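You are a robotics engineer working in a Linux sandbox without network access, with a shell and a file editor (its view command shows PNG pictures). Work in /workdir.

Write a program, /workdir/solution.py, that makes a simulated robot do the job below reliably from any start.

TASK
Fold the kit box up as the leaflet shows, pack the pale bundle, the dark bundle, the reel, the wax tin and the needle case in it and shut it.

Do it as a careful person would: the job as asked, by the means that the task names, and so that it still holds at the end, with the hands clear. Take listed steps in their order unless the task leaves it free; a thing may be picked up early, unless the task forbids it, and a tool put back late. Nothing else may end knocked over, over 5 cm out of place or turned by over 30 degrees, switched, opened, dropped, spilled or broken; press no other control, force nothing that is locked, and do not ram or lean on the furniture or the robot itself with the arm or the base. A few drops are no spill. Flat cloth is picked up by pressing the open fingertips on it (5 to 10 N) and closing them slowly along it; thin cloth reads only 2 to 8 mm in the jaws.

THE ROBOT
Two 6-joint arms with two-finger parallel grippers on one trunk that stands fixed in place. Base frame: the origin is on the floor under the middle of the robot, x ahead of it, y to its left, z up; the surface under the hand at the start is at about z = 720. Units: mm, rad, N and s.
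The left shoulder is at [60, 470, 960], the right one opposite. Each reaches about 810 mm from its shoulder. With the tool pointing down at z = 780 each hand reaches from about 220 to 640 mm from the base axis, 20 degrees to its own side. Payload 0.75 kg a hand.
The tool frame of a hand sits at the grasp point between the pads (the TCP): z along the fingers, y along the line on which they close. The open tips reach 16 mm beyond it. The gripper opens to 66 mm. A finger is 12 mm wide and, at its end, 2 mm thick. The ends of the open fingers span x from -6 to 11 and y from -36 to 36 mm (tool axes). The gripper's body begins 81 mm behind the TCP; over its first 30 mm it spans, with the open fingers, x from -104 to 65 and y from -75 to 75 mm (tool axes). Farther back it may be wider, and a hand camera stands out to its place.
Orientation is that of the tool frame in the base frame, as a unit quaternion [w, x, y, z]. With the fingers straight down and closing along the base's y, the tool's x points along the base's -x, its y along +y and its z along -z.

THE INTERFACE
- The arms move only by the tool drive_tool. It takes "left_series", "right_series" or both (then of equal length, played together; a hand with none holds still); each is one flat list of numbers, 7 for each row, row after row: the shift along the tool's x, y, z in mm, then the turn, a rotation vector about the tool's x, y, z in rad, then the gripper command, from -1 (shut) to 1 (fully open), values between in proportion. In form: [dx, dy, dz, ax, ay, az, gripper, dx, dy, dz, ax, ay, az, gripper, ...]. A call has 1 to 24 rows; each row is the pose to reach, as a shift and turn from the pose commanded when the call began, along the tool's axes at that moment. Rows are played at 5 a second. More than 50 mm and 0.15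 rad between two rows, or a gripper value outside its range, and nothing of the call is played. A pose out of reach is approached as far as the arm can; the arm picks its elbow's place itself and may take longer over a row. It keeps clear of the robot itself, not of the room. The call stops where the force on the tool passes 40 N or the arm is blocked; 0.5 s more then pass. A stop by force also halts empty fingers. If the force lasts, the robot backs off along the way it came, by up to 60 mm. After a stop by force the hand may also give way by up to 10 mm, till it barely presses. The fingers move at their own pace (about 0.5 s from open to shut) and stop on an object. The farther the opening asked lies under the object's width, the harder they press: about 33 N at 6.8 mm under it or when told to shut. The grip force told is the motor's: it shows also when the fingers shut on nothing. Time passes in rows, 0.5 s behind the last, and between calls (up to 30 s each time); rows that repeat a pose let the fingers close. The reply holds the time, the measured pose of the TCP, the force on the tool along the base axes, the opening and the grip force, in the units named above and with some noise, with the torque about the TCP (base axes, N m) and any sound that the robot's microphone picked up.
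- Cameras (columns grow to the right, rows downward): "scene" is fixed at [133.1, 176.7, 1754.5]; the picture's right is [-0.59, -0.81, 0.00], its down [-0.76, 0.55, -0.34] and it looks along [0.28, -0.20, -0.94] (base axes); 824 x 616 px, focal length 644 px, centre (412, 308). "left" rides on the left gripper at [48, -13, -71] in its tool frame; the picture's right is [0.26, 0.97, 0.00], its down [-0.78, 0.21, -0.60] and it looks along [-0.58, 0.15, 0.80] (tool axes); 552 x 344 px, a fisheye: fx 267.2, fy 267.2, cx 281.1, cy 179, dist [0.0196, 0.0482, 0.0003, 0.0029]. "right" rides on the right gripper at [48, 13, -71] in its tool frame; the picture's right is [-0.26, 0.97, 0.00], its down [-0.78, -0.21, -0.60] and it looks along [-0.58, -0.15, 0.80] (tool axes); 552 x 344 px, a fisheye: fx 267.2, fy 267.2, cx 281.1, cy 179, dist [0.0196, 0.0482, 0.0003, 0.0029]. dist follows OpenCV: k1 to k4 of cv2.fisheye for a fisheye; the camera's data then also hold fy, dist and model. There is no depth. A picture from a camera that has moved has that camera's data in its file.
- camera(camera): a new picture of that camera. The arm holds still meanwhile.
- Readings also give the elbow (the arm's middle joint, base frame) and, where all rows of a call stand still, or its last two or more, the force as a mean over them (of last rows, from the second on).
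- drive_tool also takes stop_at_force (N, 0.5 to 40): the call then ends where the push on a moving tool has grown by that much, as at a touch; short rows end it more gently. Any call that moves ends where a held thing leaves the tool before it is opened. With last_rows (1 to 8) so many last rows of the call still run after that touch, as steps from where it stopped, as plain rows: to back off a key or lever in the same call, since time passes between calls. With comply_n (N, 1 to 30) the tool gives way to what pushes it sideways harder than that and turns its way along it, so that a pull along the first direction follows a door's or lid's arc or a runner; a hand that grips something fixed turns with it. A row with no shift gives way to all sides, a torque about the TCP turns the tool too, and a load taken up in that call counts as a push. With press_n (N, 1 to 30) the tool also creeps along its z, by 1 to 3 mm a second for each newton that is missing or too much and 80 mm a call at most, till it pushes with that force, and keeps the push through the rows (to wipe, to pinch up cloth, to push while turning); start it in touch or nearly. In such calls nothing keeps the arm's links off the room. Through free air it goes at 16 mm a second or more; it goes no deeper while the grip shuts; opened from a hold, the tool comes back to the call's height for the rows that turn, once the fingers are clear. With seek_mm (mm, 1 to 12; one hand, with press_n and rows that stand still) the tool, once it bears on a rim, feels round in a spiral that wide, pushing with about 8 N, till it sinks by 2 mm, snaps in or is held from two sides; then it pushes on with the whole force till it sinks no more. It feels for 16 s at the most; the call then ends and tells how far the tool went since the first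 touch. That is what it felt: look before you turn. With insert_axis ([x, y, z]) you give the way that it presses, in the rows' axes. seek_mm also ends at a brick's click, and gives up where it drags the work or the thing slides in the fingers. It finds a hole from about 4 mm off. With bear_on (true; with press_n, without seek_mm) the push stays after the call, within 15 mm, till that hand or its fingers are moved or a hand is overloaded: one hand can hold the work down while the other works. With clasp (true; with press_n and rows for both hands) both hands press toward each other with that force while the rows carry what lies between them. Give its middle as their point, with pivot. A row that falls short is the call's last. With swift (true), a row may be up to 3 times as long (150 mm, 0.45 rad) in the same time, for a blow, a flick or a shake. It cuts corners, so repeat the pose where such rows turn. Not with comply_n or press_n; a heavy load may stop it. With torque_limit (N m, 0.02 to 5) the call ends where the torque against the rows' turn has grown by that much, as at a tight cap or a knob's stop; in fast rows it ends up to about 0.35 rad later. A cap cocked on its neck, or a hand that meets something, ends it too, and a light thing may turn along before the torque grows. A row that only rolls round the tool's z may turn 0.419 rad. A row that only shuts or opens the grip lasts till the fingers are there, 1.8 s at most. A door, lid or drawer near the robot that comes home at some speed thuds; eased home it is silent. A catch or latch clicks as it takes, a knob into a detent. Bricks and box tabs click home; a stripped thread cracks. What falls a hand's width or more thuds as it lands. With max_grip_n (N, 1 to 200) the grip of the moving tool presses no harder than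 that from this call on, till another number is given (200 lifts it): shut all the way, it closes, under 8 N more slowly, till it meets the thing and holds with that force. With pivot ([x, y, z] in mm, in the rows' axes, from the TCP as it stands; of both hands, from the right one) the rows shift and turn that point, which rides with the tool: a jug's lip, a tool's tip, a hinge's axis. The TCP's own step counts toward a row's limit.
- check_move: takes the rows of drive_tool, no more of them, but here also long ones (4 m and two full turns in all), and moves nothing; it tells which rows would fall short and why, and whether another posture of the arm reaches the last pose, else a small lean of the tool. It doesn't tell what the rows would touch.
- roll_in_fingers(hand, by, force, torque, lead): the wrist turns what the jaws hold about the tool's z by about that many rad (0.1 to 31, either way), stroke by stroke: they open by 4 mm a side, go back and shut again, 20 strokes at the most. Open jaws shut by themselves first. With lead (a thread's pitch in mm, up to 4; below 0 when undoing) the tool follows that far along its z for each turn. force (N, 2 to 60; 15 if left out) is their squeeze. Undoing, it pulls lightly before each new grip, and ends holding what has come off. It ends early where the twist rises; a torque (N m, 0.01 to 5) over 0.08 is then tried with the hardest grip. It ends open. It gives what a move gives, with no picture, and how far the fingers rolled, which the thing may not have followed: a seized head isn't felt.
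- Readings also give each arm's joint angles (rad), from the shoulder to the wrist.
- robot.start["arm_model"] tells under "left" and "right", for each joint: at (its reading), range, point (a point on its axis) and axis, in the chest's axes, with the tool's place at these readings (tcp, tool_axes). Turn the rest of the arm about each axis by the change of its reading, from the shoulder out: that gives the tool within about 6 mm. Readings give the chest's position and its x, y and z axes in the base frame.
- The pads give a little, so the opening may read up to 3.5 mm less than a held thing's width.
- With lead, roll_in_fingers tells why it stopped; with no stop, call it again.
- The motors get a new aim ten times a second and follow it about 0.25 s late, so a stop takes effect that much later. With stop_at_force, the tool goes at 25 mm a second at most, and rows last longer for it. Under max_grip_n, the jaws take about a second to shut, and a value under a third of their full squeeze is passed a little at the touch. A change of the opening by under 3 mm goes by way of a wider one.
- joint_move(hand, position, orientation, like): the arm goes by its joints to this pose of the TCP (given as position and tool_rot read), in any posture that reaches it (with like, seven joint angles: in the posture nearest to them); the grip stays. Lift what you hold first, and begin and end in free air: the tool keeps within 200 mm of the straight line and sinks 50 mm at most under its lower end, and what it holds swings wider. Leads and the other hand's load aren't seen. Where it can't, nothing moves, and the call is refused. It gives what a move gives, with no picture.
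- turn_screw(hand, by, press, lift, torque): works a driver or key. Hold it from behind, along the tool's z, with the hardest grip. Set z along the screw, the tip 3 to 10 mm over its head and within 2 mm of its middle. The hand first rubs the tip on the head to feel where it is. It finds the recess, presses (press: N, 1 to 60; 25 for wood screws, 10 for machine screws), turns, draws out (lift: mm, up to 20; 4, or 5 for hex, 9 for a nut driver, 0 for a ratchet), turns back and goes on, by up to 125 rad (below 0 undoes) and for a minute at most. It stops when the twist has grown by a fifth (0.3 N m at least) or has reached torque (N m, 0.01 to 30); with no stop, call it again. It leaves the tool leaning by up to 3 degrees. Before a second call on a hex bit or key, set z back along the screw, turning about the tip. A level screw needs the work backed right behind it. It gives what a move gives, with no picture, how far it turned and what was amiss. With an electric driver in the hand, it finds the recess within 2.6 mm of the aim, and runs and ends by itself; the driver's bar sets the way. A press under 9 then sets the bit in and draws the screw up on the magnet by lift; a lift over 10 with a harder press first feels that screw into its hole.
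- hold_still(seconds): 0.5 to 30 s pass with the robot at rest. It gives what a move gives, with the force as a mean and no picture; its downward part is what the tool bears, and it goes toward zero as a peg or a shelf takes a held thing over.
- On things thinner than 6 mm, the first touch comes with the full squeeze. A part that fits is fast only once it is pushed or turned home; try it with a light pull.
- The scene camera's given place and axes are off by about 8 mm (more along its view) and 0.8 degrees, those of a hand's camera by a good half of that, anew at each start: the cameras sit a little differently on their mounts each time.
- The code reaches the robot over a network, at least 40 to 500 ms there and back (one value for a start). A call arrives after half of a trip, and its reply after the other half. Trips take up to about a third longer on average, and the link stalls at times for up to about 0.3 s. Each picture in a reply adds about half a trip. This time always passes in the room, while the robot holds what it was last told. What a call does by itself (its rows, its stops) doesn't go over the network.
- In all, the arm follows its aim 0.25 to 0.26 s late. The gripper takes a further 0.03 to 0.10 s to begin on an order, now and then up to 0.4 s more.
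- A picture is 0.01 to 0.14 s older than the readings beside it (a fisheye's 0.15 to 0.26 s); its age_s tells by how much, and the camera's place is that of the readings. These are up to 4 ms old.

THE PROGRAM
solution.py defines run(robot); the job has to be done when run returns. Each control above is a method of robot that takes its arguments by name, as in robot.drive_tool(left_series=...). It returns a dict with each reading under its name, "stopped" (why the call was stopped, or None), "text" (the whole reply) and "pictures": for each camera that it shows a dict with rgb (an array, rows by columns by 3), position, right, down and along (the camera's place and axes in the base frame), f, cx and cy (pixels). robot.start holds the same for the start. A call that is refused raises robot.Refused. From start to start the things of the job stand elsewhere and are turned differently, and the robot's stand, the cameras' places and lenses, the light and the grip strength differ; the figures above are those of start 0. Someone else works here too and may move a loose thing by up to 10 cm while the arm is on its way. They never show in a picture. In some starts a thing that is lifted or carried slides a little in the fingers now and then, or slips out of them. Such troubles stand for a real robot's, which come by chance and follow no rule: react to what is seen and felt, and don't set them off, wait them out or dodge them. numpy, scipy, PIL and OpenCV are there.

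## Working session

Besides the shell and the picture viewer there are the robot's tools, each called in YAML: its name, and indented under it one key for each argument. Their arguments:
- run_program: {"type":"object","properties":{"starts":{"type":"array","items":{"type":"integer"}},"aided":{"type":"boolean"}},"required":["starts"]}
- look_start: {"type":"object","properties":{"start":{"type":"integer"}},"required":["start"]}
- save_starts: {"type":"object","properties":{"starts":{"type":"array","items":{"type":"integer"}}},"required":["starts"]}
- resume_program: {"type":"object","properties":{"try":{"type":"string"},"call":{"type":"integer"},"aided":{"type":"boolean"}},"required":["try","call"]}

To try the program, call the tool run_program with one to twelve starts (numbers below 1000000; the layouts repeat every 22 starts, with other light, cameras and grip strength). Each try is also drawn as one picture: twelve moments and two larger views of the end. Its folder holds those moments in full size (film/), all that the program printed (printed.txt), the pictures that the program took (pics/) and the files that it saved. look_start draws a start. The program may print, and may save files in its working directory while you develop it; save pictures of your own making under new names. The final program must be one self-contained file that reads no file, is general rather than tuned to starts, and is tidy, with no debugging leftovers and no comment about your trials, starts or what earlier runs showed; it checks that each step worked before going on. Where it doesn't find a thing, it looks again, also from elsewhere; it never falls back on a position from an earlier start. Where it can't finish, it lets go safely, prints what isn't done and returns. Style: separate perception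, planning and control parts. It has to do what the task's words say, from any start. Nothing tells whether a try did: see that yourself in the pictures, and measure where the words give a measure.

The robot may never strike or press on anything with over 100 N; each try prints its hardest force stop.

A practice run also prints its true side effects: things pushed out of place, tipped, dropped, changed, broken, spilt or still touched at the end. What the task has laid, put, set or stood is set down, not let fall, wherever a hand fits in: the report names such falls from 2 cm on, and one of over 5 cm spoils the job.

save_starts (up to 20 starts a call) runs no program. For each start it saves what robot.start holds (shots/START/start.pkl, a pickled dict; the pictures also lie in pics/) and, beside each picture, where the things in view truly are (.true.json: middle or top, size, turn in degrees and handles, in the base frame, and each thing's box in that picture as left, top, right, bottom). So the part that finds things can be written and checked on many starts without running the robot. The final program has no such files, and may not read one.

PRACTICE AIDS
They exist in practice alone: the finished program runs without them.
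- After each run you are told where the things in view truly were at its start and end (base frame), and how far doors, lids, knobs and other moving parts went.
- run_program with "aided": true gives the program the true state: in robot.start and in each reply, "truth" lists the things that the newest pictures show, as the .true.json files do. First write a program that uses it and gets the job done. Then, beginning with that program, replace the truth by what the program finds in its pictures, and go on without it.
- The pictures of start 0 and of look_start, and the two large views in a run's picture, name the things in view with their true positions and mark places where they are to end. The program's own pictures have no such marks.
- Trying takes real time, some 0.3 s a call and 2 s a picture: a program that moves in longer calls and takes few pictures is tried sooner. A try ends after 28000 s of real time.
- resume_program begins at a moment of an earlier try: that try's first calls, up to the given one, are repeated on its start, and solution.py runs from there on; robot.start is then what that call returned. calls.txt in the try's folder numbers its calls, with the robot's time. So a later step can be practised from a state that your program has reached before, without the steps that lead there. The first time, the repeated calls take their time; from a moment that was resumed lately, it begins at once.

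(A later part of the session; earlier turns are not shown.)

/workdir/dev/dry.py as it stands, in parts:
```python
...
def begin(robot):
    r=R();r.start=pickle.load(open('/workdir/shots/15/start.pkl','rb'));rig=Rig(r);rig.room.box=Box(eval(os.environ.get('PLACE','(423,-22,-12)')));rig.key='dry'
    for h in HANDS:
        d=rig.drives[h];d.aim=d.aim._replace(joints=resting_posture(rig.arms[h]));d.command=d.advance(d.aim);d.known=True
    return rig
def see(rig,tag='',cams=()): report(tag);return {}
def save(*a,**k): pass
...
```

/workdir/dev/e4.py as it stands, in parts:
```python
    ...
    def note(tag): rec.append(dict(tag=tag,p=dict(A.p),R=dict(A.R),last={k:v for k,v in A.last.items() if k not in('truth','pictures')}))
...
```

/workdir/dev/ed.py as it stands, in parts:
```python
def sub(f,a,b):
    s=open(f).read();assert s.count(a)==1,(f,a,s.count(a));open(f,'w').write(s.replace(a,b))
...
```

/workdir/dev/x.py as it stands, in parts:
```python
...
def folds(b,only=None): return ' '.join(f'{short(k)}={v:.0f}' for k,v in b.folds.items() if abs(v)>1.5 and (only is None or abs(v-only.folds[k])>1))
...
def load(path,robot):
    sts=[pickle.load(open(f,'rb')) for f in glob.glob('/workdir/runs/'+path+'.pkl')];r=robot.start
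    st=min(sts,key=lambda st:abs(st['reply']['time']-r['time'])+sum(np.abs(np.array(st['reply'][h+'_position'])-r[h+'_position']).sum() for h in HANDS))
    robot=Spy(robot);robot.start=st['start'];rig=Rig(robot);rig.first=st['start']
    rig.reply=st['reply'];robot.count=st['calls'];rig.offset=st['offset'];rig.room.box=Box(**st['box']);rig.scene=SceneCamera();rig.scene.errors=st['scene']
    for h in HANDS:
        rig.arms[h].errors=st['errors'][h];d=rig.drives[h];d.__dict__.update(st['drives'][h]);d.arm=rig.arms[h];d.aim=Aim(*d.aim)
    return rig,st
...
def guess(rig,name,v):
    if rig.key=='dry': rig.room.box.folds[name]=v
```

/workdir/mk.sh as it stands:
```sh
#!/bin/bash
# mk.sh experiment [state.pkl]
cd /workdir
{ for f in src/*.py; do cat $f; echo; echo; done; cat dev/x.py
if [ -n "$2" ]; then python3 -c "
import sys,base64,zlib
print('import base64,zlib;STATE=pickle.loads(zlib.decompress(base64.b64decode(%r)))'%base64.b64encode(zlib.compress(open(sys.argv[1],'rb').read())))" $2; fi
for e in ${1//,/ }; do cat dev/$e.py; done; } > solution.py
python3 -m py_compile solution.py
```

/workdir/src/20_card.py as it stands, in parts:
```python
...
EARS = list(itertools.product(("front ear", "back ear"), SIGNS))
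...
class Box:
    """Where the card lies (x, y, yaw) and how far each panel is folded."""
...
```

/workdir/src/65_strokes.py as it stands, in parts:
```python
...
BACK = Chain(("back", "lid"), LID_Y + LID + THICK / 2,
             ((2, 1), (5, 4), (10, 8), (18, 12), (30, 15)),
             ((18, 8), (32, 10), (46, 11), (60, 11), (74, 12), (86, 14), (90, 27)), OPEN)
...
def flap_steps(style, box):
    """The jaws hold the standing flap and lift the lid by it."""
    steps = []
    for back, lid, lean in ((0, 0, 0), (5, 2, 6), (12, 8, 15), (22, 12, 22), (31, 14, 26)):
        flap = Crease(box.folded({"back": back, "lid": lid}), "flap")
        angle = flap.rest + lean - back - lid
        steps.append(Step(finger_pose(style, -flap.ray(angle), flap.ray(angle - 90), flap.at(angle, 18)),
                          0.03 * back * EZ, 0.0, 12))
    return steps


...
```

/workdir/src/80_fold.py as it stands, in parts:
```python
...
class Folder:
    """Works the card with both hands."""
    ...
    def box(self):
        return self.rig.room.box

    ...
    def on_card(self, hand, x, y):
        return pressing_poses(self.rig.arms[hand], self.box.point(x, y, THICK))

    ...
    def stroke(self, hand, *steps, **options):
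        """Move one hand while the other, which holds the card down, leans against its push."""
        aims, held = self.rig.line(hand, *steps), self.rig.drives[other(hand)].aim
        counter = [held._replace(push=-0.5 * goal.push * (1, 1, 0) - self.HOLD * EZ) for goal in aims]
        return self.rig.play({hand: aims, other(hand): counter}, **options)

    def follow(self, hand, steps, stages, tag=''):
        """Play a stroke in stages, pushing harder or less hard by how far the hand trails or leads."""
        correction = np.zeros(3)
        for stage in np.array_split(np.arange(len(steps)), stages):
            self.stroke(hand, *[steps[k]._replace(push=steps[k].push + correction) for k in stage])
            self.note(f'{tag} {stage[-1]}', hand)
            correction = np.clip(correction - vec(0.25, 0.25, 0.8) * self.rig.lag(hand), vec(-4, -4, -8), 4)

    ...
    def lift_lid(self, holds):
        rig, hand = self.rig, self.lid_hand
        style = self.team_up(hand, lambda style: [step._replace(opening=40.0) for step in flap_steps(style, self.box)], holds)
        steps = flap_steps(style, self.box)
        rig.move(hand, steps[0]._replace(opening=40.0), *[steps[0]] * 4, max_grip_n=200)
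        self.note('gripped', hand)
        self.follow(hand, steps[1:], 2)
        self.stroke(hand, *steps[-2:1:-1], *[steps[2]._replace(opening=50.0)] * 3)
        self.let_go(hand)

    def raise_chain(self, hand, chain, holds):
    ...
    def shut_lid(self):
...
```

```bash
cd /workdir; cat src/40_vision.py; cat dev/dry.py dev/off.py dev/tile.py dev/ed.py dev/e13.py dev/e14.py
```

```text
# ======================================================================================
# Perception: pictures and edges
# ======================================================================================

Edges = namedtuple("Edges", "points seen normals owners")


class View:
    """A picture, its lens and the planes in which edges are sought."""

    def __init__(self, camera, picture):
        self.camera, self.lens, self.reported = camera, picture, camera_pose(picture)
        self.rgb = picture["rgb"].astype(np.float32)
        red, green, blue = cv2.split(cv2.GaussianBlur(self.rgb, (0, 0), 0.8))
        self.light, self.warmth = red + green + blue, red - blue
        self.tint = self.warmth / (self.light + 30)

    def project(self, eye, points):
        """Pixels of points in the room, seen from the camera pose `eye`."""
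        lens, local = self.lens, (points - eye[:3, 3]) @ eye[:3, :3]
        if lens.get("model") == "fisheye":
            radius = np.hypot(local[..., 0], local[..., 1]) + 1e-9
            angle = np.minimum(np.arctan2(radius, local[..., 2]), 1.5)
            scale = self._fisheye(angle) / radius
        else:
            scale = 1 / np.maximum(local[..., 2], 1)
        return local[..., :2] * scale[..., None] * (lens["f"], lens.get("fy", lens["f"])) + (lens["cx"], lens["cy"])

    def _fisheye(self, angle):
        return angle * np.polyval([*self.lens["dist"][::-1], 1], angle ** 2)

    def shows(self, pixels, border=4):
        size = np.array(self.light.shape[::-1])
        return ((pixels >= border) & (pixels < size - border)).all(-1)

    @staticmethod
    def sample(plane, pixels):
        grid = pixels.astype(np.float32).reshape(len(pixels), -1, 2)
        values = cv2.remap(plane, grid, None, cv2.INTER_LINEAR, borderMode=cv2.BORDER_REPLICATE)
        return values.reshape(pixels.shape[:-1] + plane.shape[2:])

    def across(self, eye, points, tangents, outward):
        """Pixels of edge points and the unit directions, in the picture, that lead outward across the edges."""
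        pixels = self.project(eye, points)
        along = unit(self.project(eye, points + tangents) - pixels)
        normals = along[:, ::-1] * (1, -1)
        return pixels, normals * np.sign(((self.project(eye, points + outward) - pixels) * normals).sum(1))[:, None]

    def misfit(self, eye, edges, points=None):
        """Pixel misfit of matched edges, and its change per unit twist of the points."""
        points = edges.points if points is None else points
        pixels = self.project(eye, points)
        slope = np.stack([((self.project(eye, points + step) - pixels) * edges.normals).sum(1) for step in np.eye(3)], 1)
        return ((edges.seen - pixels) * edges.normals).sum(1), np.c_[slope, np.cross(points, slope)]


def strongest_step(steps, allowed, offsets, least):
    """Offset of the strongest allowed step in each row (nearer ones are preferred), and whether there is one."""
    score = np.where(allowed, steps * (1 - 0.3 * (offsets / offsets[-1]) ** 2), 0)
    rows, best = np.arange(len(score)), np.clip(score.argmax(1), 1, len(offsets) - 2)
    before, peak, after = (steps[rows, best + k] for k in (-1, 0, 1))
    shift = np.clip((before - after) / np.minimum(2 * (before - 2 * peak + after), -1e-3), -0.5, 0.5)
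    return offsets[best] + shift * (offsets[1] - offsets[0]), score[rows, best] > least


def card_rim(view, eye, box):
    """The card's visible edges: points, tangents, outward directions, owning panels, and which stand against the room."""
    frames, origin = box.frames(), eye[:3, 3]
    parts = [(carry(frame, RIMS[name][0]), RIMS[name][1] @ frame[:3, :3].T,
              np.tile(frame[:3, 2], (len(RIMS[name][0]), 1)), np.full(len(RIMS[name][0]), index))
             for index, (name, frame) in enumerate(frames.items())]
    points, normals, faces, owners = (np.concatenate(column) for column in zip(*parts))
    tangents = np.cross(faces, normals)
    outward = unit(np.cross(points - origin, tangents))
    outward *= np.sign((outward * normals).sum(1))[:, None]
    distance = np.linalg.norm(points - origin, axis=1)
    seen = box.first_hit(origin, points - 0.5 * normals, frames) > distance - 4
    points = points + faces * np.sign((faces * outward).sum(1))[:, None] * THICK / 2
    seen &= view.shows(view.project(eye, points)) & ((points - origin) @ eye[:3, 2] > 20)
    free = np.isinf(box.first_hit(origin, points + outward * (distance * 4 / view.lens["f"])[:, None], frames))
    return tuple(column[seen] for column in (points, tangents, outward, owners, free))


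def match_outline(view, eye, box, window):
    """Match the card's outline against the room to steps from card colour to a cooler one."""
    points, tangents, outward, owners, free = card_rim(view, eye, box)
    points, tangents, outward, owners = points[free], tangents[free], outward[free], owners[free]
    if not len(points):
        return Edges(points, points[:, :2], points[:, :2], owners)
    pixels, normals = view.across(eye, points, tangents, outward)
    offsets = np.arange(-window - 4, window + 4.1, 0.5)
    line = pixels[:, None] + offsets[:, None] * normals[:, None]
    warmth, tint, light = (view.sample(plane, line) for plane in (view.warmth, view.tint, view.light))
    inner, outer = np.s_[:, :-16], np.s_[:, 16:]
    allowed = ((tint[inner] > 0.11) & (tint[inner] - tint[outer] > 0.1) & (tint[outer] < 0.1)
               & (light[outer] > 0.33 * light[inner]) & view.shows(line[outer], 1) & view.shows(line[inner], 1))
    offset, found = strongest_step(warmth[:, 6:-10] - warmth[:, 10:-6], allowed, offsets[8:-8], 8)
    return Edges(*(column[found] for column in (points, pixels + normals * offset[:, None], normals, owners)))


def robust_step(misfit, slopes, scale, offset, spread):
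    """Least-squares step that discounts misfits beyond `scale` pixels; `offset` and `spread` give the prior."""
    step, prior = np.zeros(len(spread)), np.diag(1 / np.asarray(spread, float) ** 2)
    for widen in (3, 2, 1.4, 1, 1):
        weights = 1 / (1 + ((misfit - slopes @ step) / (scale * widen)) ** 2) ** 2 / max(scale, 1) ** 2
        step = np.linalg.solve(slopes.T @ (slopes * weights[:, None]) + prior,
                               slopes.T @ (weights * misfit) - prior @ offset)
    return step


def align_view(view, eye, box, windows):
    """Move the camera pose `eye` till the card's outline fits the picture; gives the edges that fit."""
    moved = np.zeros(6)
    for window in windows:
        now = eye @ nudge(moved)
        edges = match_outline(view, now, box, window)
        misfit, slopes = view.misfit(now, edges)
        moved += robust_step(misfit, -slopes @ twists(now), window / 4, moved, vec(8, 8, 8, 2.5, 2.5, 2.5))
    good = abs(view.misfit(eye @ nudge(moved), edges)[0]) < 1.5
    return Edges(*(column[good] for column in edges))


def _finger_edges():
    """Points, tangents and outward directions of the open fingertips' outlines, in the tool frame."""
    rows = []
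    for s in SIGNS:
        near, far = TIP + vec(4.75, s * OPEN / 2, 0), TIP + vec(-4.75, s * OPEN / 2, 0)
        lines = ((far, EX, (1.5, 8), -s * EY),
                 (far + 0.15 * s * EY, vec(-0.363, 0.1 * s, -1), (2, 22), -EX),
                 (near + 3.97 * s * EY, vec(0.202, 0.442 * s, -1), (2, 14), EX))
        rows += [(start + along * t, unit(along), outward)
                 for start, along, span, outward in lines for t in np.linspace(*span, 8)]
    return tuple(np.array(column) for column in zip(*rows))


FINGER_EDGES = _finger_edges()


def match_fingers(views, mount):
    """Match the dark fingertips, which stand still in all of a hand's pictures, against what passes behind them."""
    view, (points, tangents, outward) = views[0], FINGER_EDGES
    plane = cv2.GaussianBlur(np.percentile([v.rgb[..., 0] for v in views], 70, axis=0).astype(np.float32), (0, 0), 0.7)
    shift = np.zeros(3)
    for window in (24, 16, 10, 6, 3, 3):
        eye = pose(position=shift) @ mount
        pixels, normals = view.across(eye, points, tangents, outward)
        offsets = np.arange(-window - 1, window + 1.1, 0.5)
        light = view.sample(plane, pixels[:, None] + offsets[:, None] * normals[:, None])
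        offset, found = strongest_step(light[:, 4:] - light[:, :-4], True, offsets[2:-2], 12)
        edges = Edges(points[found], (pixels + normals * offset[:, None])[found], normals[found], found[found])
        misfit, slopes = view.misfit(eye, edges)
        shift += robust_step(misfit, -slopes[:, :3], window / 4, shift, vec(5, 5, 5))
    return edges


# ======================================================================================
# Perception: calibration against the flat card
# ======================================================================================

class Calibration:
    """Finds the errors of both arms and of the scene camera from pictures of the flat card."""

    WIDE, NARROW = (30, 30, 20, 20, 12, 12, 8, 5, 3, 3), (8, 5, 3, 3)

    def __init__(self, cameras, box):
        self.cameras, self.box = cameras, box
        self.views, self.edges, self.fingers = [], [], {}
        sizes = np.cumsum([3] + [len(camera.errors) for camera in cameras.values()])
        self.columns = {name: slice(a, b) for name, a, b in zip(cameras, sizes, sizes[1:])}

    def add(self, view):
        self.views.append(view)
        self.edges.append(self._match(view, self.WIDE))
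        self._adjust()

    def finish(self):
        """Refine everything together; gives for each camera how many of its pictures fit well."""
        for hand in HANDS:
            views = [view for view in self.views if view.camera == hand]
            self.fingers[hand] = views[0], match_fingers(views, self.cameras[hand].true_mount())
        for _ in range(2):
            self._adjust()
            self.edges = [self._match(view, self.NARROW) for view in self.views]
        self._adjust()
        good = dict.fromkeys(self.cameras, 0)
        for view, edges in zip(self.views, self.edges):
            good[view.camera] += (abs(self._misfit(view, edges)[0]) < 1.2).sum() > max(30, 0.7 * len(edges.points))
        return good

    def _match(self, view, windows):
        edges = align_view(view, self.cameras[view.camera].true_camera(view.reported)[0], self.box, windows)
        return edges._replace(points=carry(inverse(on_table(self.box.place)), edges.points))

    def _misfit(self, view, edges):
        eye, motions = self.cameras[view.camera].true_camera(view.reported)
        card = on_table(self.box.place)
        misfit, slopes = view.misfit(eye, edges, carry(card, edges.points))
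        block = np.zeros((len(misfit), self.columns["scene"].stop))
        block[:, :3] = slopes @ twists(pose(position=card[:3, 3]))[:, [0, 1, 5]]
        block[:, self.columns[view.camera]] = -slopes @ motions
        return misfit, block

    def _finger_misfit(self, hand):
        (view, edges), mount = self.fingers[hand], self.cameras[hand].true_mount()
        misfit, slopes = view.misfit(mount, edges)
        block = np.zeros((len(misfit), self.columns["scene"].stop))
        block[:, self.columns[hand]][:, 12:] = -slopes @ np.c_[np.eye(6)[:, :3], twists(mount)[:, 3:]]
        return misfit, block

    def _adjust(self):
        spread = np.concatenate([(100, 100, 30)] + [3 * camera.SPREAD for camera in self.cameras.values()])
        for scale in (20, 6, 2, 1):
            rows = [self._misfit(view, edges) for view, edges in zip(self.views, self.edges)]
            rows += [self._finger_misfit(hand) for hand in self.fingers] * 3
            errors = np.concatenate([np.zeros(3)] + [camera.errors for camera in self.cameras.values()])
            step = robust_step(*(np.concatenate(column) for column in zip(*rows)), scale, errors, spread)
            self.box.place += step[:3]
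            for name, camera in self.cameras.items():
                camera.errors += step[self.columns[name]]


# dry run: python3 dev/dry.py e11 ; follows the aims exactly and reports margins
import sys,json
exec(open('/workdir/dev/load.py').read())
exec(open('/workdir/dev/x.py').read().replace("data.pkl","/dev/null").replace("open('log.txt','w')","__import__('sys').stdout"))
class R: count=0;Refused=Exception
W={};rows=[0,0]
def play(self,aims,**o):
    n=max(map(len,aims.values()));rows[0]+=n;rows[1]+=1
    for k in range(n):
        for h,s in aims.items():
            d=self.drives[h];c=d.command;d.command=d.advance(s[min(k,len(s)-1)]);st=inverse(c)@d.command
            W['step']=max(W.get('step',0),np.linalg.norm(st[:3,3])/50,np.linalg.norm(rotation_vector(st[:3,:3]))/.15)
        for h in aims:
            b=self.body(h);a=self.arms[h];q=self.drives[h].aim.joints;m=np.minimum(q-a.LOW,a.HIGH-q)
            for key,v in (('margin'+h[0],(round(float(m.min()),2),int(m.argmin()))),('hands',round(gap_between(b,self.body(other(h))).min())),('room'+h[0],round(self.room.clearance(b[36:]).min()))):
                W[key]=min(W.get(key,v),v)
    return True
Rig.play=play;Rig.joints=lambda s,h:s.drives[h].aim.joints;Rig.width=lambda s,h:s.drives[h].aim.opening or 55.
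def report(tag):
    print(f'{tag:12s}',{k:(round(float(v),2) if k=='step' else v) for k,v in W.items()},'t=%d'%(rows[0]*.2+rows[1]*.75));W.clear()
Folder.note=lambda s,t,h:report('  '+t) if '-v' in sys.argv else None
def begin(robot):
    r=R();r.start=pickle.load(open('/workdir/shots/15/start.pkl','rb'));rig=Rig(r);rig.room.box=Box(eval(os.environ.get('PLACE','(423,-22,-12)')));rig.key='dry'
    for h in HANDS:
        d=rig.drives[h];d.aim=d.aim._replace(joints=resting_posture(rig.arms[h]));d.command=d.advance(d.aim);d.known=True
    return rig
def see(rig,tag='',cams=()): report(tag);return {}
def save(*a,**k): pass
DRY=True
def measure(s,h,n):
    if n!='floor': s.box.folds[n]=16
    return 16
Folder.measure=measure
for e in sys.argv[1].split(','): exec(open(f'/workdir/dev/{e}.py').read())
run(None)
exec(open('/workdir/dev/load.py').read())
exec(open('/workdir/dev/x.py').read().replace("open('log.txt','w')","__import__('sys').stdout").replace('data.pkl','/dev/null'))
import glob
def picture(f):
    p=json.load(open(f[:-3]+'json'));p['rgb']=cv2.imread(f)[...,::-1].copy();return p
def view_of(f): return View(f[:-4].split('_')[-1],picture(f))
def state(path):
    st=pickle.load(open(glob.glob('/workdir/runs/'+path+'.pkl')[0],'rb'))
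    class R: start=st['reply'];Refused=Exception
    rig,st=load(path,R);rig.cameras={**rig.arms,'scene':rig.scene};return rig,st
def eye_of(rig,v): return rig.cameras[v.camera].true_camera(v.reported)[0]
import sys,cv2,numpy as np,glob,json,os
# tile.py run cols names...   (scene pictures are cropped round --c x,y)
a=sys.argv[1:];c=(400,0);half=260;S=1.0
while a[0].startswith('--'):
    k,v=a[0],a[1];a=a[2:]
    if k=='--c': c=tuple(map(float,v.split(',')))
    if k=='--h': half=float(v)
    if k=='--s': S=float(v)
run=glob.glob(f'/workdir/runs/{int(a[0]):03d}_*')[0];cols=int(a[1]);ims=[]
fs=[]
for n in a[2:]:
    if n in('scene','left','right'): fs+=sorted(glob.glob(f'{run}/pics/*_{n}.png'))[1:]
    elif n=='all': fs+=sorted(glob.glob(f'{run}/pics/*.png'))[3:]
    elif '-' in n:
        lo,hi=map(int,n.split('-'));fs+=[f for f in sorted(glob.glob(f'{run}/pics/*.png')) if lo<=int(os.path.basename(f)[:3])<=hi]
    elif n.isdigit(): fs+=sorted(glob.glob(f'{run}/pics/{int(n):03d}_*.png'))
    else: fs+=sorted(glob.glob(f'{run}/{n}'))
for f in fs:
    im=cv2.imread(f)
    if f.endswith('scene.png'):
        p=json.load(open(f[:-3]+'json'))
        u,v=np.meshgrid(np.linspace(half,-half,int(552*S)),np.linspace(half,-half,int(344*S))*344/552)
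        d=np.stack([c[0]+v,c[1]+u,0*u+740],-1)-p['position']
        m=np.stack([p['cx']+p['f']*(d@p['right'])/(d@p['along']),p['cy']+p['f']*(d@p['down'])/(d@p['along'])],-1).astype(np.float32)
        im=cv2.convertScaleAbs(cv2.remap(im,m[...,0],m[...,1],cv2.INTER_CUBIC),alpha=1.5)
    else: im=cv2.resize(im,(int(552*S),int(344*S)),interpolation=cv2.INTER_AREA if S<1 else cv2.INTER_CUBIC)
    cv2.putText(im,os.path.basename(f)[:-4],(4,14),0,.5,(0,255,255));ims.append(im)
while len(ims)%cols: ims.append(0*ims[0])
cv2.imwrite('/workdir/tmp/a.png',np.vstack([np.hstack(ims[i:i+cols]) for i in range(0,len(ims),cols)]))
def sub(f,a,b):
    s=open(f).read();assert s.count(a)==1,(f,a,s.count(a));open(f,'w').write(s.replace(a,b))
def between(f,a,b,new):
    s=open(f).read();i=s.index(a);j=s.index(b,i+1) if b else len(s);open(f,'w').write(s[:i]+new+s[j:])
def guess(rig,name,v):
    if rig.key=='dry': rig.room.box.folds[name]=v
def crease(f,name,dx=0,dy=0):
    c=Crease(f.box,name);c.origin=c.origin+f.box.way(dx,dy);return c
def run(robot):
    if robot: rig,st=load('020_*/s1',robot);rig.key=''
    else: rig=begin(robot);rig.room.box=Box((390,0,0),{('side',-1):74,('side',1):76})
    f=Folder(rig)
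    for s,angle,wait in((-1,140,2),(1,160,0),(-1,160,0)):
        if f.box.folds['side',s]<84:
            f.sweep('right',crease(f,('side',s),0,-30),angle,f.on_card('left',-45*s,15),wait if robot else 0);see(rig,'side',('scene',))
    for s in SIGNS:
        guess(rig,('side',s),87);guess(rig,('front ear',s),-34);guess(rig,('back ear',s),-34)
    save('s1',rig)
    for end in('front ear','back ear'):
        for s in SIGNS:
            f.fold_ear((end,s),160);guess(rig,(end,s),90)
    see(rig,'ears',('scene',));save('s2',rig)
    if min(f.box.folds['front ear',s] for s in SIGNS)<60: return
    f.raise_front()
    for n,v in(('front',45),('ridge',15),('inner',3)): guess(rig,n,v)
    see(rig,'front',('scene',));save('s3',rig)
    if f.box.folds['front']<30: return
    f.roll_over();see(rig,'end');save('s4',rig)
def guess(rig,name,v):
    if rig.key=='dry': rig.room.box.folds[name]=v
def run(robot):
    if robot: rig,st=load('031_*/s4',robot);rig.key=''
    else: rig=begin(robot);rig.room.box=Box((390,0,0),{('side',-1):90,('side',1):90,**dict.fromkeys(EARS,90),'front':90,'ridge':80,'inner':100})
    f=Folder(rig)
    f.seat_tabs();see(rig,'seated');save('s4',rig)
    if f.box.folds['front']<80: return
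    f.drag(vec(*eval(os.environ.get("TO","(372,-48,0)"))),(-20,200));rig.retire('right');rig.retire('left');see(rig,'dragged');save('s5',rig)
    for name in(('wing',-1),('wing',1),'flap'):
        s=name[1] if name!='flap' else 0
        rig.room.spared=EARS+[w for w in(('wing',-1),('wing',1)) if w!=name and f.box.folds[w]>20]
        f.sweep('left',Crease(f.box,name),168,[h for x in(0,-25*s) for y in(160,185) for h in f.on_card('right',x,y)],0);guess(rig,name,94);see(rig,'wing',('scene',))
    rig.room.spared=[]
    save('s6',rig)
    f.raise_chain('left',BACK,f.on_card('right',0,-10));guess(rig,'back',50);guess(rig,'lid',9);see(rig,'lid up');save('s7',rig)
    if f.box.folds['back']<30: return
    f.shut_lid();see(rig,'shut');save('s8',rig)
```

```bash
cd /workdir; ls runs | tail -30; cat runs/033_start13/log.txt | tail -50; ls runs/033_start13 runs/033_start13/pics | head -40; cat dev/leaf.py
```

```text
013_start15
014_start15
015_start15
016_start15
017_start15
018_start14
018_start15
018_start6
018_start9
019_start13
019_start15
019_start18
019_start7
020_start13
020_start15
020_start18
020_start7
021_start13
022_start13
023_start13
024_start13
025_start13
026_start13
027_start13
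028_start13
029_start13
030_start13
031_start13
032_start13
033_start13
   11      l [ 37.8 208.9  14.5] lag [ 4.3  3.2 -1.3] F [ 3 -2  8] w 25.9 | holder [-0.5 -2.5  0.2] #710 wR=162
   14      l [ 36.9 209.   13.4] lag [ 3.4  3.3 -2.4] F [-1  2  5] w 26.3 | holder [-0.5 -2.5  0.1] #712 wR=164
## measure t=1030 call 716 [392.5 -64.2  -2.3] front=89 ridge=90 inner=89 sL=91 feL=90 beL=92 wL=90 sR=89 feR=90 beR=89 wR=89
## measure t=1037 call 720 [391.6 -67.7  -2.2] front=89 ridge=90 inner=89 sL=91 feL=90 beL=92 wL=90 sR=89 feR=90 beR=89 wR=89
## wing t=1042 call 722 [391.5 -67.7  -2.2] front=89 ridge=90 inner=89 sL=91 feL=90 beL=92 wL=90 sR=89 feR=90 beR=89 wR=89
   Style(lean=20, flip=1) 34.0
  down     l [ -3.5 315.4   4.8] lag [ 1.  -0.5 -0.2] F [-10   4  20] w 65.6 | holder [ 0.2 -1.1  0.4] #738 
  shove    l [ -3.  310.3   5.2] lag [ 0.5 -3.7  0.4] F [-8 12 11] w 66.0 | holder [ 0.2 -1.2  0.3] #740 
   offset 0.3219936186215018 0.12182699037430211
  lifted   l [ -9.3 284.4  35.8] lag [ -6.3 -16.    2.2] F [ 1  0 -4] w 65.7 | holder [ 0.  -1.2  0.3] #742 flap=13
## measure t=1072 call 745 [391.6 -67.3  -2.2] front=89 ridge=90 inner=89 flap=13 sL=91 feL=90 beL=92 wL=90 sR=89 feR=90 beR=89 wR=89
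   2       l [ -4.8 301.3  23. ] lag [-0.1  3.4  0.2] F [-3 10 -4] w 66.0 | holder [-0.2 -1.4  0.2] #748 flap=36
   5       l [ -4.7 275.3  35.8] lag [-0.1 -7.8  1.2] F [-6  8  3] w 44.1 | holder [-0.2 -1.3  0.3] #750 flap=98
   8       l [ -4.2 271.5  25.4] lag [ 0.4  0.9 -4.2] F [-9  7  6] w 26.1 | holder [-0.2 -1.3  0.3] #752 flap=128
   11      l [ -3.3 260.5  10.9] lag [ 1.3  4.8 -1.4] F [-8  5  6] w 25.8 | holder [-0.3 -1.3  0.4] #754 flap=169
   14      l [ -3.2 260.2  10.1] lag [ 1.4  4.5 -2.2] F [-5  4  5] w 26.0 | holder [-0.3 -1.3  0.3] #756 flap=170
## measure t=1088 call 760 [391.2 -67.7  -2.3] front=89 ridge=90 inner=89 flap=93 sL=91 feL=90 beL=92 wL=90 sR=89 feR=90 beR=89 wR=89
## measure t=1094 call 764 [390.9 -67.9  -2.3] front=89 ridge=90 inner=89 flap=93 sL=91 feL=90 beL=92 wL=90 sR=89 feR=90 beR=89 wR=89
## wing t=1098 call 766 [390.7 -67.9  -2.3] front=89 ridge=90 inner=89 flap=93 sL=91 feL=90 beL=92 wL=90 sR=89 feR=90 beR=89 wR=89
saved s6 after call 766
   Style(lean=-5, flip=-1) 10.0
  gripped  l [  6.7 298.8  23.6] lag [ 1.9 -0.9  3.9] F [-8  4 14] w 1.9 | holder [0.5 0.2 0.2] #781 
   1       l [  6.4 282.7  86.6] lag [ 1.7 -1.3  1.5] F [-5  6  1] w 1.8 | holder [0.4 0.3 0.3] #783 flap=88 lid=8
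   3       l [  5.  238.5 158.5] lag [ 0.3  1.8 -0.3] F [-5  9 -3] w 1.8 | holder [0.1 0.5 0.4] #785 flap=76 lid=11
## measure t=1138 call 789 [391.2 -67.1  -2. ] front=89 ridge=90 inner=89 back=4 flap=93 sL=91 feL=90 beL=92 wL=90 sR=89 feR=90 beR=89 wR=89
## measure t=1149 call 794 [391.2 -67.2  -2. ] front=89 ridge=90 inner=89 back=4 flap=93 sL=91 feL=90 beL=92 wL=90 sR=89 feR=90 beR=89 wR=89
## lifted t=1155 call 800 [390.8 -67.2  -1.7] front=89 ridge=90 inner=89 back=4 lid=-2 flap=89 sL=91 feL=90 beL=92 wL=90 sR=89 feR=90 beR=89 wR=89
   Style(lean=-35, flip=-1) 34.0
  down     l [  3.1 276.2   5.9] lag [-0.8  1.1 -0.3] F [-11   7  26] w 66.0 | holder [ 1.2  0.6 -0. ] #815 
  shove    l [  2.3 275.1   5.6] lag [-0.8  0.4 -0.3] F [-2  8  6] w 66.0 | holder [ 1.2  0.6 -0.1] #817 
  shove    l [  0.8 269.8   5.6] lag [-1.6 -3.8  0. ] F [-6 16 14] w 66.0 | holder [ 1.2  0.7 -0.2] #819 
   offset 0.7076068908393891 -0.5412694308216714
  lifted   l [ -4.1 211.  146.5] lag [-4.8 -5.  -1.1] F [ 1  0 -7] w 65.8 | holder [ 1.1  0.9 -0. ] #821 flap=93 lid=12
## measure t=1198 call 824 [392.8 -65.5  -2.4] front=89 ridge=90 inner=89 back=4 lid=-3 flap=89 sL=91 feL=90 beL=92 wL=90 sR=89 feR=90 beR=89 wR=89
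  down     l [  2.3 277.8   5.7] lag [-1.9  2.6 -0.5] F [-14   8  28] w 66.0 | holder [1.9 1.  0.1] #826 
  shove    l [  1.5 277.2   5.4] lag [-0.8  0.9 -0.3] F [-6 15 21] w 66.0 | holder [1.8 0.9 0. ] #828 
  shove    l [ -0.7 269.    5.1] lag [-2.3 -6.7 -0.3] F [ 0 12  7] w 66.0 | holder [1.6 1.  0. ] #830 flap=92
   offset -0.1342922668555135 -1.0378746635070684
  lifted   l [ -5.9 209.7 145.9] lag [-4.8 -5.4 -1.2] F [ 1  0 -6] w 65.8 | holder [1.6 1.2 0.2] #832 flap=93 lid=11
## measure t=1213 call 835 [393.3 -65.1  -2.2] front=89 ridge=90 inner=89 back=4 lid=-3 flap=92 sL=91 feL=90 beL=92 wL=90 sR=89 feR=90 beR=89 wR=89
  down     l [  3.3 277.1   5.8] lag [-0.8  1.9 -0.3] F [-10   7  19] w 66.0 | holder [2.  1.3 0.1] #837 
  shove    l [  2.6 274.4   5.5] lag [-0.7 -1.2 -0.3] F [-5 13 14] w 66.0 | holder [1.8 1.2 0. ] #839 
  shove    l [ -0.3 267.8   5.6] lag [-2.9 -5.1  0.1] F [-7 14 17] w 66.0 | holder [2.1 1.1 0. ] #841 flap=96
   offset -1.3563382728349331 -0.5484300974076177
  lifted   l [ -4.7 206.3 145.9] lag [-4.1 -7.6 -1.6] F [ 1  2 -7] w 65.8 | holder [1.8 1.2 0.2] #843 lid=11
## measure t=1229 call 846 [393.6 -65.1  -2.3] front=89 ridge=90 inner=89 back=4 lid=-3 flap=93 sL=91 feL=90 beL=92 wL=90 sR=89 feR=90 beR=89 wR=89
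## measure t=1231 call 849 [393.5 -65.1  -2.2] front=89 ridge=90 inner=89 back=4 lid=-3 flap=93 sL=91 feL=90 beL=92 wL=90 sR=89 feR=90 beR=89 wR=89
## measure t=1242 call 854 [393.5 -65.7  -2.4] front=89 ridge=90 inner=89 back=6 lid=-3 flap=93 sL=91 feL=90 beL=92 wL=90 sR=89 feR=90 beR=89 wR=89
## lid up t=1248 call 860 [393.7 -65.7  -2.4] front=89 ridge=90 inner=89 back=6 lid=-3 flap=93 sL=91 feL=90 beL=92 wL=90 sR=89 feR=90 beR=89 wR=89
saved s7 after call 860
runs/033_start13:
calls.txt
data.pkl
film
film.png
log.txt
pics
printed.txt
s5.pkl
s6.pkl
s7.pkl
solution.py

runs/033_start13/pics:
620_right.json
620_right.png
638_scene.json
638_scene.png
640_left.json
640_left.png
642_right.json
642_right.png
658_left.json
658_left.png
660_left.json
660_left.png
662_left.json
662_left.png
664_left.json
664_left.png
667_left.json
667_left.png
669_left.json
669_left.png
671_left.json
671_left.png
673_left.json
673_left.png
675_left.json
675_left.png
exec(open('dev/off.py').read())
ims=[]
for s in range(22):
    p=picture(f'shots/{s}/pics/000_scene.png');v=View('scene',p)
    y,x=np.meshgrid(np.arange(700,-700,-4.),np.arange(1000,150,-4.));P=np.stack([x,y,0*x+720],-1)
    im=cv2.convertScaleAbs(v.sample(v.rgb,v.project(v.reported,P)),alpha=1.3)[...,::-1].copy()
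    for X in(600,700,800): im[(1000-X)//4,::4]=(0,255,0)
    for Y in(-400,-200,0,200,400): im[::4,(700-Y)//4]=(0,255,0)
    cv2.putText(im,str(s),(4,14),0,.5,(0,255,255));ims.append(im)
ims+=[0*im]*2
cv2.imwrite('tmp/a.png',np.vstack([np.hstack(ims[i:i+4]) for i in range(0,24,4)]))
```

View /workdir/runs/033_start13/film.png

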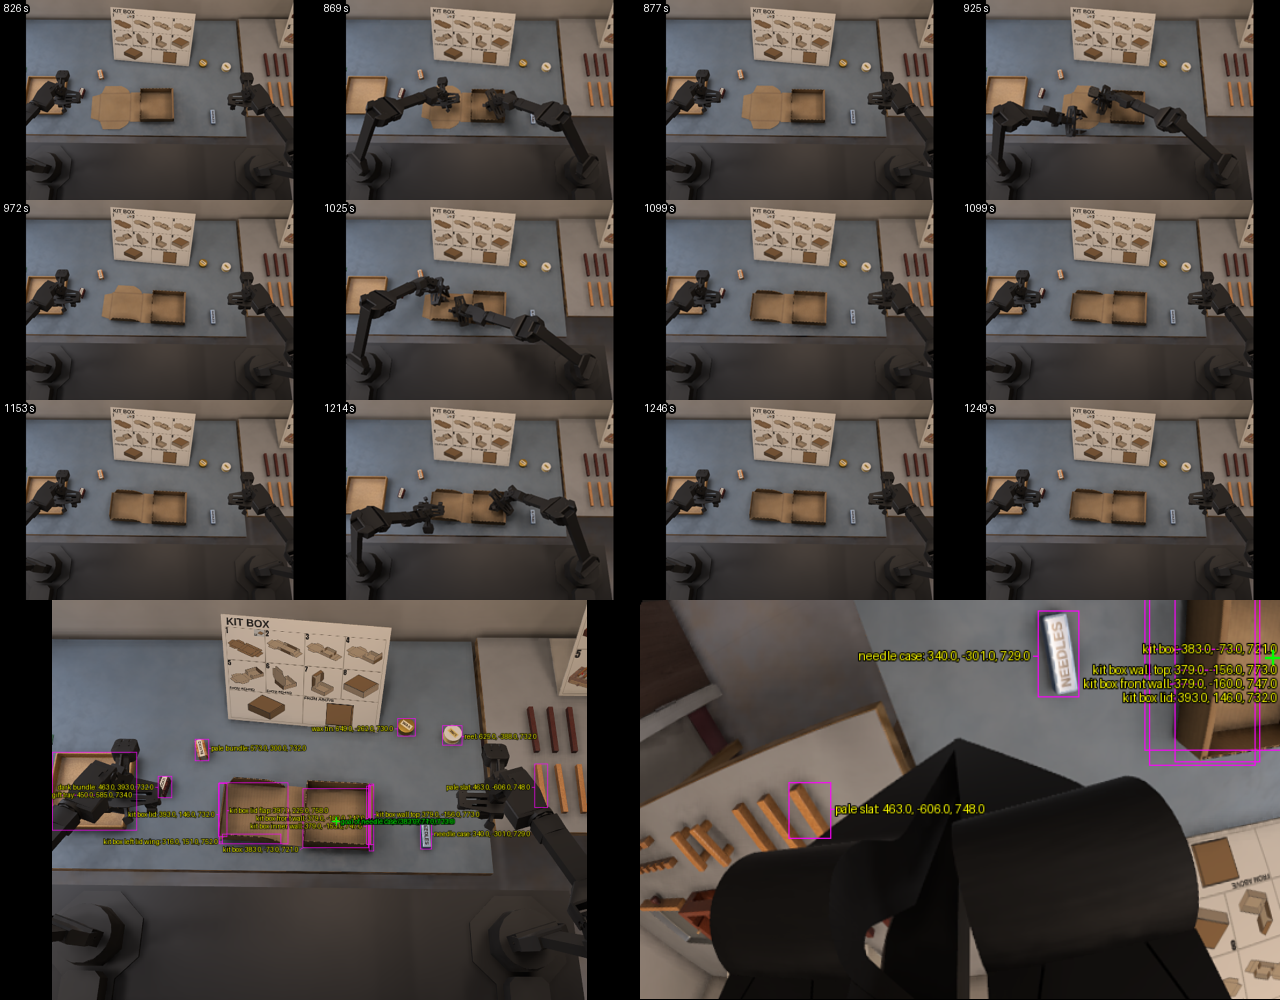

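```bash
cd /workdir; cat runs/033_start13/printed.txt | head -60; cat shots/13/pics/000_scene.true.json | head -c 5000
```

```text
{"time_s": 0.0, "things": [{"name": "kit box", "centre": [479.0, -29.0, 721.0], "size": [163.0, 173.0, 3.0], "yaw": 11.0, "tilt": 0, "foot_top_z": [720.0, 723.0], "box": [358, 233, 473, 336]}, {"name": "pale bundle", "centre": [573.0, 300.0, 732.0], "size": [25.0, 51.0, 25.0], "yaw": -73.0, "tilt": 0, "foot_top_z": [720.0, 745.0], "box": [220, 214, 241, 247]}, {"name": "kit box inside", "top": [479.0, -27.0, 723.0], "size": [136.0, 136.0], "yaw": 11.0}, {"name": "dark bundle", "centre": [463.0, 393.0, 732.0], "size": [25.0, 51.0, 25.0], "yaw": -102.0, "tilt": 0, "foot_top_z": [720.0, 745.0], "box": [158, 271, 184, 300]}, {"name": "reel", "centre": [625.0, -388.0, 732.0], "size": [48.0, 48.0, 24.0], "yaw": 42.0, "tilt": 0, "foot_top_z": [720.0, 744.0]}, {"name": "wax tin", "centre": [649.0, -262.0, 730.0], "size": [46.0, 46.0, 21.0], "yaw": -130.0, "tilt": 0, "foot_top_z": [720.0, 741.0], "box": [532, 182, 559, 209]}, {"name": "needle case", "centre": [340.0, -301.0, 729.0], "size": [75.0, 22.0, 18.0], "yaw": -179.0, "tilt": 0, "foot_top_z": [720.0, 738.0], "box": [567, 338, 584, 383]}, {"name": "kit box inner wall", "centre": [512.0, -195.0, 721.0], "handles": [[515.0, -212.0, 721.0]], "moves": "turns", "axis": [-0.98, -0.19, 0.0], "pivot": [507.0, -171.0, 721.0], "now": -0.0, "shut_open": [90.0, 0.0], "box": [486, 226, 533, 311]}, {"name": "kit box wall top", "centre": [506.0, -168.0, 721.0], "moves": "turns", "axis": [-0.98, -0.19, 0.0], "pivot": [506.0, -164.0, 721.0], "now": -0.0, "shut_open": [90.0, 0.0], "box": [483, 229, 505, 312]}, {"name": "kit box left front ear", "centre": [396.0, -160.0, 721.0], "handles": [[410.0, -180.0, 721.0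]], "moves": "turns", "axis": [-0.98, -0.19, 0.0], "pivot": [390.0, -131.0, 721.0], "now": -0.0, "shut_open": [90.0, 0.0], "box": [471, 314, 510, 346]}, {"name": "kit box front wall", "centre": [501.0, -139.0, 721.0], "moves": "turns", "axis": [-0.98, -0.19, 0.0], "pivot": [496.0, -114.0, 721.0], "now": -0.0, "shut_open": [90.0, 0.0], "box": [454, 228, 502, 319]}, {"name": "kit box left back ear", "centre": [353.0, 60.0, 721.0], "handles": [[359.0, 84.0, 721.0]], "moves": "turns", "axis": [0.98, 0.19, 0.0], "pivot": [358.0, 32.0, 721.0], "now": 0.0, "shut_open": [90.0, 0.0], "box": [342, 337, 380, 367]}, {"name": "kit box left lid wing", "centre": [342.0, 171.0, 721.0], "handles": [[325.0, 180.0, 721.0]], "moves": "turns", "axis": [-0.19, 0.98, 0.0], "pivot": [362.0, 172.0, 721.0], "now": 0.0, "shut_open": [90.0, 0.0], "box": [252, 339, 340, 377]}, {"name": "kit box right front ear", "centre": [606.0, -119.0, 721.0], "handles": [[606.0, -142.0, 721.0]], "moves": "turns", "axis": [-0.98, -0.19, 0.0], "pivot": [601.0, -90.0, 721.0], "now": -0.0, "shut_open": [90.0, 0.0], "box": [447, 206, 485, 232]}, {"name": "kit box back wall", "centre": [458.0, 81.0, 721.0], "moves": "turns", "axis": [0.98, 0.19, 0.0], "pivot": [463.0, 56.0, 721.0], "now": -0.0, "shut_open": [90.0, 0.0], "box": [333, 250, 373, 341]}, {"name": "kit box lid", "centre": [437.0, 186.0, 721.0], "moves": "turns", "axis": [0.98, 0.19, 0.0], "pivot": [453.0, 106.0, 721.0], "now": 0.0, "shut_open": [90.0, 0.0], "box": [245, 273, 343, 355]}]}
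```

```bash
cd /workdir; python3 - <<'E'
exec(open('dev/ed.py').read())
sub('src/65_strokes.py',"((0, 0, 0), (5, 2, 6), (12, 8, 15), (22, 12, 22), (31, 14, 26))","((0, 0, 0), (5, 2, 6), (12, 8, 15), (22, 12, 22), (34, 14, 27), (46, 15, 30), (56, 15, 32))")
sub('src/80_fold.py',"""        self.follow(hand, steps[1:], 2)
        self.stroke(hand, *steps[-2:1:-1], *[steps[2]._replace(opening=50.0)] * 3)""","""        self.follow(hand, steps[1:], 3)
        self.stroke(hand, *steps[-2:2:-1])
        self.note('lowered', hand)
        self.stroke(hand, *[steps[3]._replace(opening=50.0)] * 3)""")
E
cat > dev/e16.py <<'E'
def run(robot):
    if robot: rig,st=load('033_*/s6',robot);rig.key=''
    else: rig=begin(robot);rig.room.box=Box((391,-68,-2),{('side',-1):90,('side',1):90,**dict.fromkeys(EARS,90),'front':90,'ridge':90,'inner':90,('wing',-1):90,('wing',1):90,'flap':93})
    f=Folder(rig);WALLS=['front','ridge',('side',-1),('side',1)]+EARS
    rig.room.spared=WALLS
    holds=[h for y in(-25,0,25) for h in f.on_card('right',0,y)]
    f.lift_lid(holds);guess(rig,'back',21);guess(rig,'lid',1);see(rig,'lifted');save('s7',rig)
    f.raise_chain('left',BACK,holds);guess(rig,'back',50);guess(rig,'lid',9);see(rig,'lid up');save('s8',rig)
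    if f.box.folds['back']<30: return
    rig.room.spared=[]
    f.shut_lid();see(rig,'shut');save('s9',rig)
E
python3 dev/dry.py e16 -v; ./mk.sh e16
```

```text
   Style(lean=-20, flip=-1) 10.0
  gripped    {'step': 0.67, 'marginr': (0.34, 1), 'hands': 174, 'roomr': 34, 'marginl': (0.23, 4), 'rooml': 60} t=18
   1         {'step': 0.36, 'marginl': (0.29, 4), 'hands': 142, 'rooml': 65, 'marginr': (0.34, 1), 'roomr': 34} t=20
   3         {'step': 0.21, 'marginl': (0.6, 1), 'hands': 115, 'rooml': 89, 'marginr': (0.34, 1), 'roomr': 34} t=23
   5         {'step': 0.24, 'marginl': (0.29, 4), 'hands': 55, 'rooml': 138, 'marginr': (0.34, 1), 'roomr': 34} t=25
  lowered    {'step': 0.24, 'marginl': (0.34, 4), 'hands': 61, 'rooml': 108, 'marginr': (0.34, 1), 'roomr': 34} t=28
lifted       {'step': 0.65, 'marginl': (0.67, 1), 'hands': 127, 'rooml': 108, 'marginr': (0.34, 1), 'roomr': 34} t=44
   Style(lean=-35, flip=-1) 34.0
   1         {'step': 0.67, 'marginr': (0.11, 4), 'hands': 147, 'roomr': 9, 'marginl': (0.17, 4), 'rooml': -17} t=76
   3         {'step': 0.27, 'marginl': (0.51, 4), 'hands': 101, 'rooml': 107, 'marginr': (0.11, 4), 'roomr': 9} t=79
   5         {'step': 0.23, 'marginl': (0.29, 1), 'hands': 35, 'rooml': 121, 'marginr': (0.11, 4), 'roomr': 9} t=81
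lid up       {'step': 0.72, 'marginl': (0.35, 1), 'hands': 44, 'rooml': 102, 'marginr': (0.11, 4), 'roomr': 9} t=106
   (30, 0)
  lid        {'step': 0.71, 'marginr': (0.58, 1), 'hands': 252, 'roomr': 79, 'marginl': (0.15, 4), 'rooml': 44} t=122
  lid        {'step': 0.38, 'marginl': (0.05, 4), 'hands': 188, 'rooml': 23} t=124
  lid        {'step': 0.23, 'marginl': (0.02, 4), 'hands': 133, 'rooml': 3} t=126
  lid        {'step': 0.23, 'marginl': (0.04, 4), 'hands': 79, 'rooml': -2} t=127
  lid        {'step': 0.2, 'marginl': (0.2, 4), 'hands': 50, 'rooml': 38} t=129
  lid        {'step': 0.52, 'marginr': (0.59, 1), 'hands': 50, 'roomr': 82, 'marginl': (0.33, 4), 'rooml': 60} t=133
  lid        {'step': 0.18, 'marginl': (0.32, 1), 'hands': 113, 'rooml': 70} t=134
  lid        {'step': 0.23, 'marginl': (0.23, 1), 'hands': 98, 'rooml': 74} t=135
  lid        {'step': 0.19, 'marginl': (0.15, 1), 'hands': 88, 'rooml': 70} t=136
  lid        {'step': 0.16, 'marginl': (0.08, 1), 'hands': 80, 'rooml': 58} t=137
  home       {'step': 0.16, 'marginl': (0.08, 1), 'hands': 80, 'rooml': 58} t=138
  home       {'step': 0.33, 'marginl': (0.08, 1), 'hands': 80, 'rooml': 58} t=140
  off        {'step': 0.72, 'marginl': (0.08, 1), 'hands': 79, 'rooml': 60} t=141
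  off        {'step': 0.08, 'marginl': (0.09, 1), 'hands': 79, 'rooml': 65} t=142
  off        {'step': 0.07, 'marginl': (0.1, 1), 'hands': 79, 'rooml': 73} t=144
shut         {'step': 0.65, 'marginl': (0.13, 1), 'hands': 79, 'rooml': 80, 'marginr': (0.72, 4), 'roomr': 120} t=155
```

resume_program:
  try: "033_start13"
  call: 766
  aided: true

```text
start 13: the program ran to its end; ended at 1234 s after 73 calls; force stops 0; side effects: none; picture: runs/034_start13/film.png
truly, at the start (base frame, mm): kit box middle [479.0, -29.0, 721.0], turned 11.0 degrees; pale bundle middle [573.0, 300.0, 732.0], turned -73.0 degrees; kit box inside top [479.0, -27.0, 723.0], turned 11.0 degrees; dark bundle middle [463.0, 393.0, 732.0], turned -102.0 degrees; reel middle [625.0, -388.0, 732.0], turned 42.0 degrees; wax tin middle [649.0, -262.0, 730.0], turned -130.0 degrees; needle case middle [340.0, -301.0, 729.0], turned -179.0 degrees; kit box inner wall middle [512.0, -195.0, 721.0], turned to -0.0 degrees (shut 90.0, open 0.0); kit box wall top middle [506.0, -168.0, 721.0], turned to -0.0 degrees (shut 90.0, open 0.0); kit box left front ear middle [396.0, -160.0, 721.0], turned to -0.0 degrees (shut 90.0, open 0.0); kit box front wall middle [501.0, -139.0, 721.0], turned to -0.0 degrees (shut 90.0, open 0.0); kit box left back ear middle [353.0, 60.0, 721.0], turned to 0.0 degrees (shut 90.0, open 0.0); kit box left lid wing middle [342.0, 171.0, 721.0], turned to 0.0 degrees (shut 90.0, open 0.0); kit box right front ear middle [606.0, -119.0, 721.0], turned to -0.0 degrees (shut 90.0, open 0.0); kit box back wall middle [458.0, 81.0, 721.0], turned to -0.0 degrees (shut 90.0, open 0.0); kit box lid middle [437.0, 186.0, 721.0], turned to 0.0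 degrees (shut 90.0, open 0.0)
truly, at the end (base frame, mm): kit box middle [378.0, -75.0, 721.0], turned -3.0 degrees; pale bundle middle [573.0, 300.0, 732.0], turned -73.0 degrees; kit box inside top [378.0, -74.0, 723.0], turned -3.0 degrees; dark bundle middle [463.0, 393.0, 732.0], turned -102.0 degrees; reel middle [625.0, -388.0, 732.0], turned 42.0 degrees; wax tin middle [649.0, -262.0, 730.0], turned -130.0 degrees; needle case middle [340.0, -301.0, 729.0], turned -179.0 degrees; kit box lid flap middle [392.0, 213.0, 793.0], turned to 93.0 degrees (shut 90.0, open 0.0); kit box left lid wing middle [312.0, 142.0, 774.0], turned to 90.0 degrees (shut 90.0, open 0.0); kit box wall top middle [374.0, -159.0, 773.0], turned to 89.9 degrees (shut 90.0, open 0.0); kit box front wall middle [374.0, -162.0, 747.0], turned to 89.4 degrees (shut 90.0, open 0.0); kit box lid middle [389.0, 140.0, 754.0], turned to -1.1 degrees (shut 90.0, open 0.0); kit box inner wall middle [375.0, -155.0, 747.0], turned to 89.3 degrees (shut 90.0, open 0.0); kit box right front ear middle [427.0, -161.0, 747.0], turned to 89.6 degrees (shut 90.0, open 0.0); kit box right lid wing middle [466.0, 134.0, 774.0], turned to 89.1 degrees (shut 90.0, open 0.0); pale slat middle [463.0, -606.0, 748.0], turned -90.0 degrees
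truly, parts that move: kit box inner wall turns from 90 (shut) to 0 (open) degrees: -0 at the start, -0 to 89.3 on the way, 89.3 at the end; kit box wall top turns from 90 (shut) to 0 (open) degrees: -0 at the start, -0 to 90 on the way, 89.9 at the end; kit box left front ear turns from 90 (shut) to 0 (open) degrees: -0 at the start, -0 to 89.6 on the way, 89.6 at the end; kit box front wall turns from 90 (shut) to 0 (open) degrees: -0 at the start, -0 to 89.4 on the way, 89.4 at the end; kit box left back ear turns from 90 (shut) to 0 (open) degrees: 0 at the start, 0 to 92 on the way, 91.8 at the end; kit box left lid wing turns from 90 (shut) to 0 (open) degrees: 0 at the start, 0 to 164.8 on the way, 90 at the end; kit box right front ear turns from 90 (shut) to 0 (open) degrees: -0 at the start, -0 to 89.6 on the way, 89.6 at the end; kit box back wall turns from 90 (shut) to 0 (open) degrees: -0 at the start, -0.1 to 55.2 on the way, 14.7 at the end
```

```bash
cd /workdir; cat runs/034_start13/log.txt | cut -c1-200
```

```text
   Style(lean=-20, flip=-1) 10.0
  gripped  l [  7.8 297.5  27.2] lag [ 3.3 -2.1  6.3] F [-9  6 17] w 2.0 | holder [ 0.5 -0.1  0.2] #783 
   1       l [  5.4 282.7  88.9] lag [ 0.9 -0.9  2.6] F [-1  3 -2] w 1.8 | holder [-0.1  0.3  0.4] #785 flap=88 lid=8
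   3       l [  4.4 232.9 165. ] lag [-0.1  4.7 -2.8] F [-3  9 -3] w 1.8 | holder [-0.2  0.7  0.5] #787 flap=76 lid=12
   5       l [  5.  159.4 215.9] lag [0.5 2.4 2.1] F [-7 15 -2] w 1.9 | holder [-0.2  0.7  0.4] #789 flap=57
  lowered  l [  4.4 262.1 129.6] lag [-0.   1.3  0.3] F [ 6 -9 -3] w 1.8 | holder [-0.1  0.8  0.4] #791 flap=85 lid=3
## measure t=1148 call 795 [390.8 -66.9  -1.7] front=89 ridge=90 inner=89 back=15 flap=93 sL=91 feL=90 beL=92 wL=90 sR=89 feR=90 beR=89 wR=89
## measure t=1160 call 800 [390.1 -67.2  -2. ] front=89 ridge=90 inner=89 back=15 flap=93 sL=91 feL=90 beL=92 wL=90 sR=89 feR=90 beR=89 wR=89
## lifted t=1165 call 806 [389.8 -67.2  -1.7] front=89 ridge=90 inner=89 back=15 flap=85 sL=91 feL=90 beL=92 wL=90 sR=89 feR=90 beR=89 wR=89
saved s7 after call 806
   Style(lean=-35, flip=1) 34.0
   1       l [ -1.9 170.8 164.7] lag [-5.8 -6.2 -0.7] F [-5  8  1] w 65.7 | holder [ 0.9  0.6 -0. ] #820 
   3       l [  7.9  82.9 205.8] lag [4.  3.1 1.6] F [-5 10 -1] w 65.7 | holder [ 1.   0.7 -0. ] #822 
   5       l [  0.4 -13.8 188.9] lag [-3.5 -1.8 -2.2] F [-7 17 -2] w 65.7 | holder [1.  0.7 0.1] #824 
## measure t=1215 call 828 [391.2 -66.   -2.1] front=89 ridge=90 inner=89 back=15 flap=85 sL=91 feL=90 beL=92 wL=90 sR=89 feR=90 beR=89 wR=89
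## measure t=1221 call 832 [389.2 -68.   -2.4] front=89 ridge=90 inner=89 back=15 flap=85 sL=91 feL=90 beL=92 wL=90 sR=89 feR=90 beR=89 wR=89
## lid up t=1234 call 839 [388.8 -68.   -2.2] front=89 ridge=90 inner=89 back=15 flap=93 sL=91 feL=90 beL=92 wL=90 sR=89 feR=90 beR=89 wR=89
saved s8 after call 839
```

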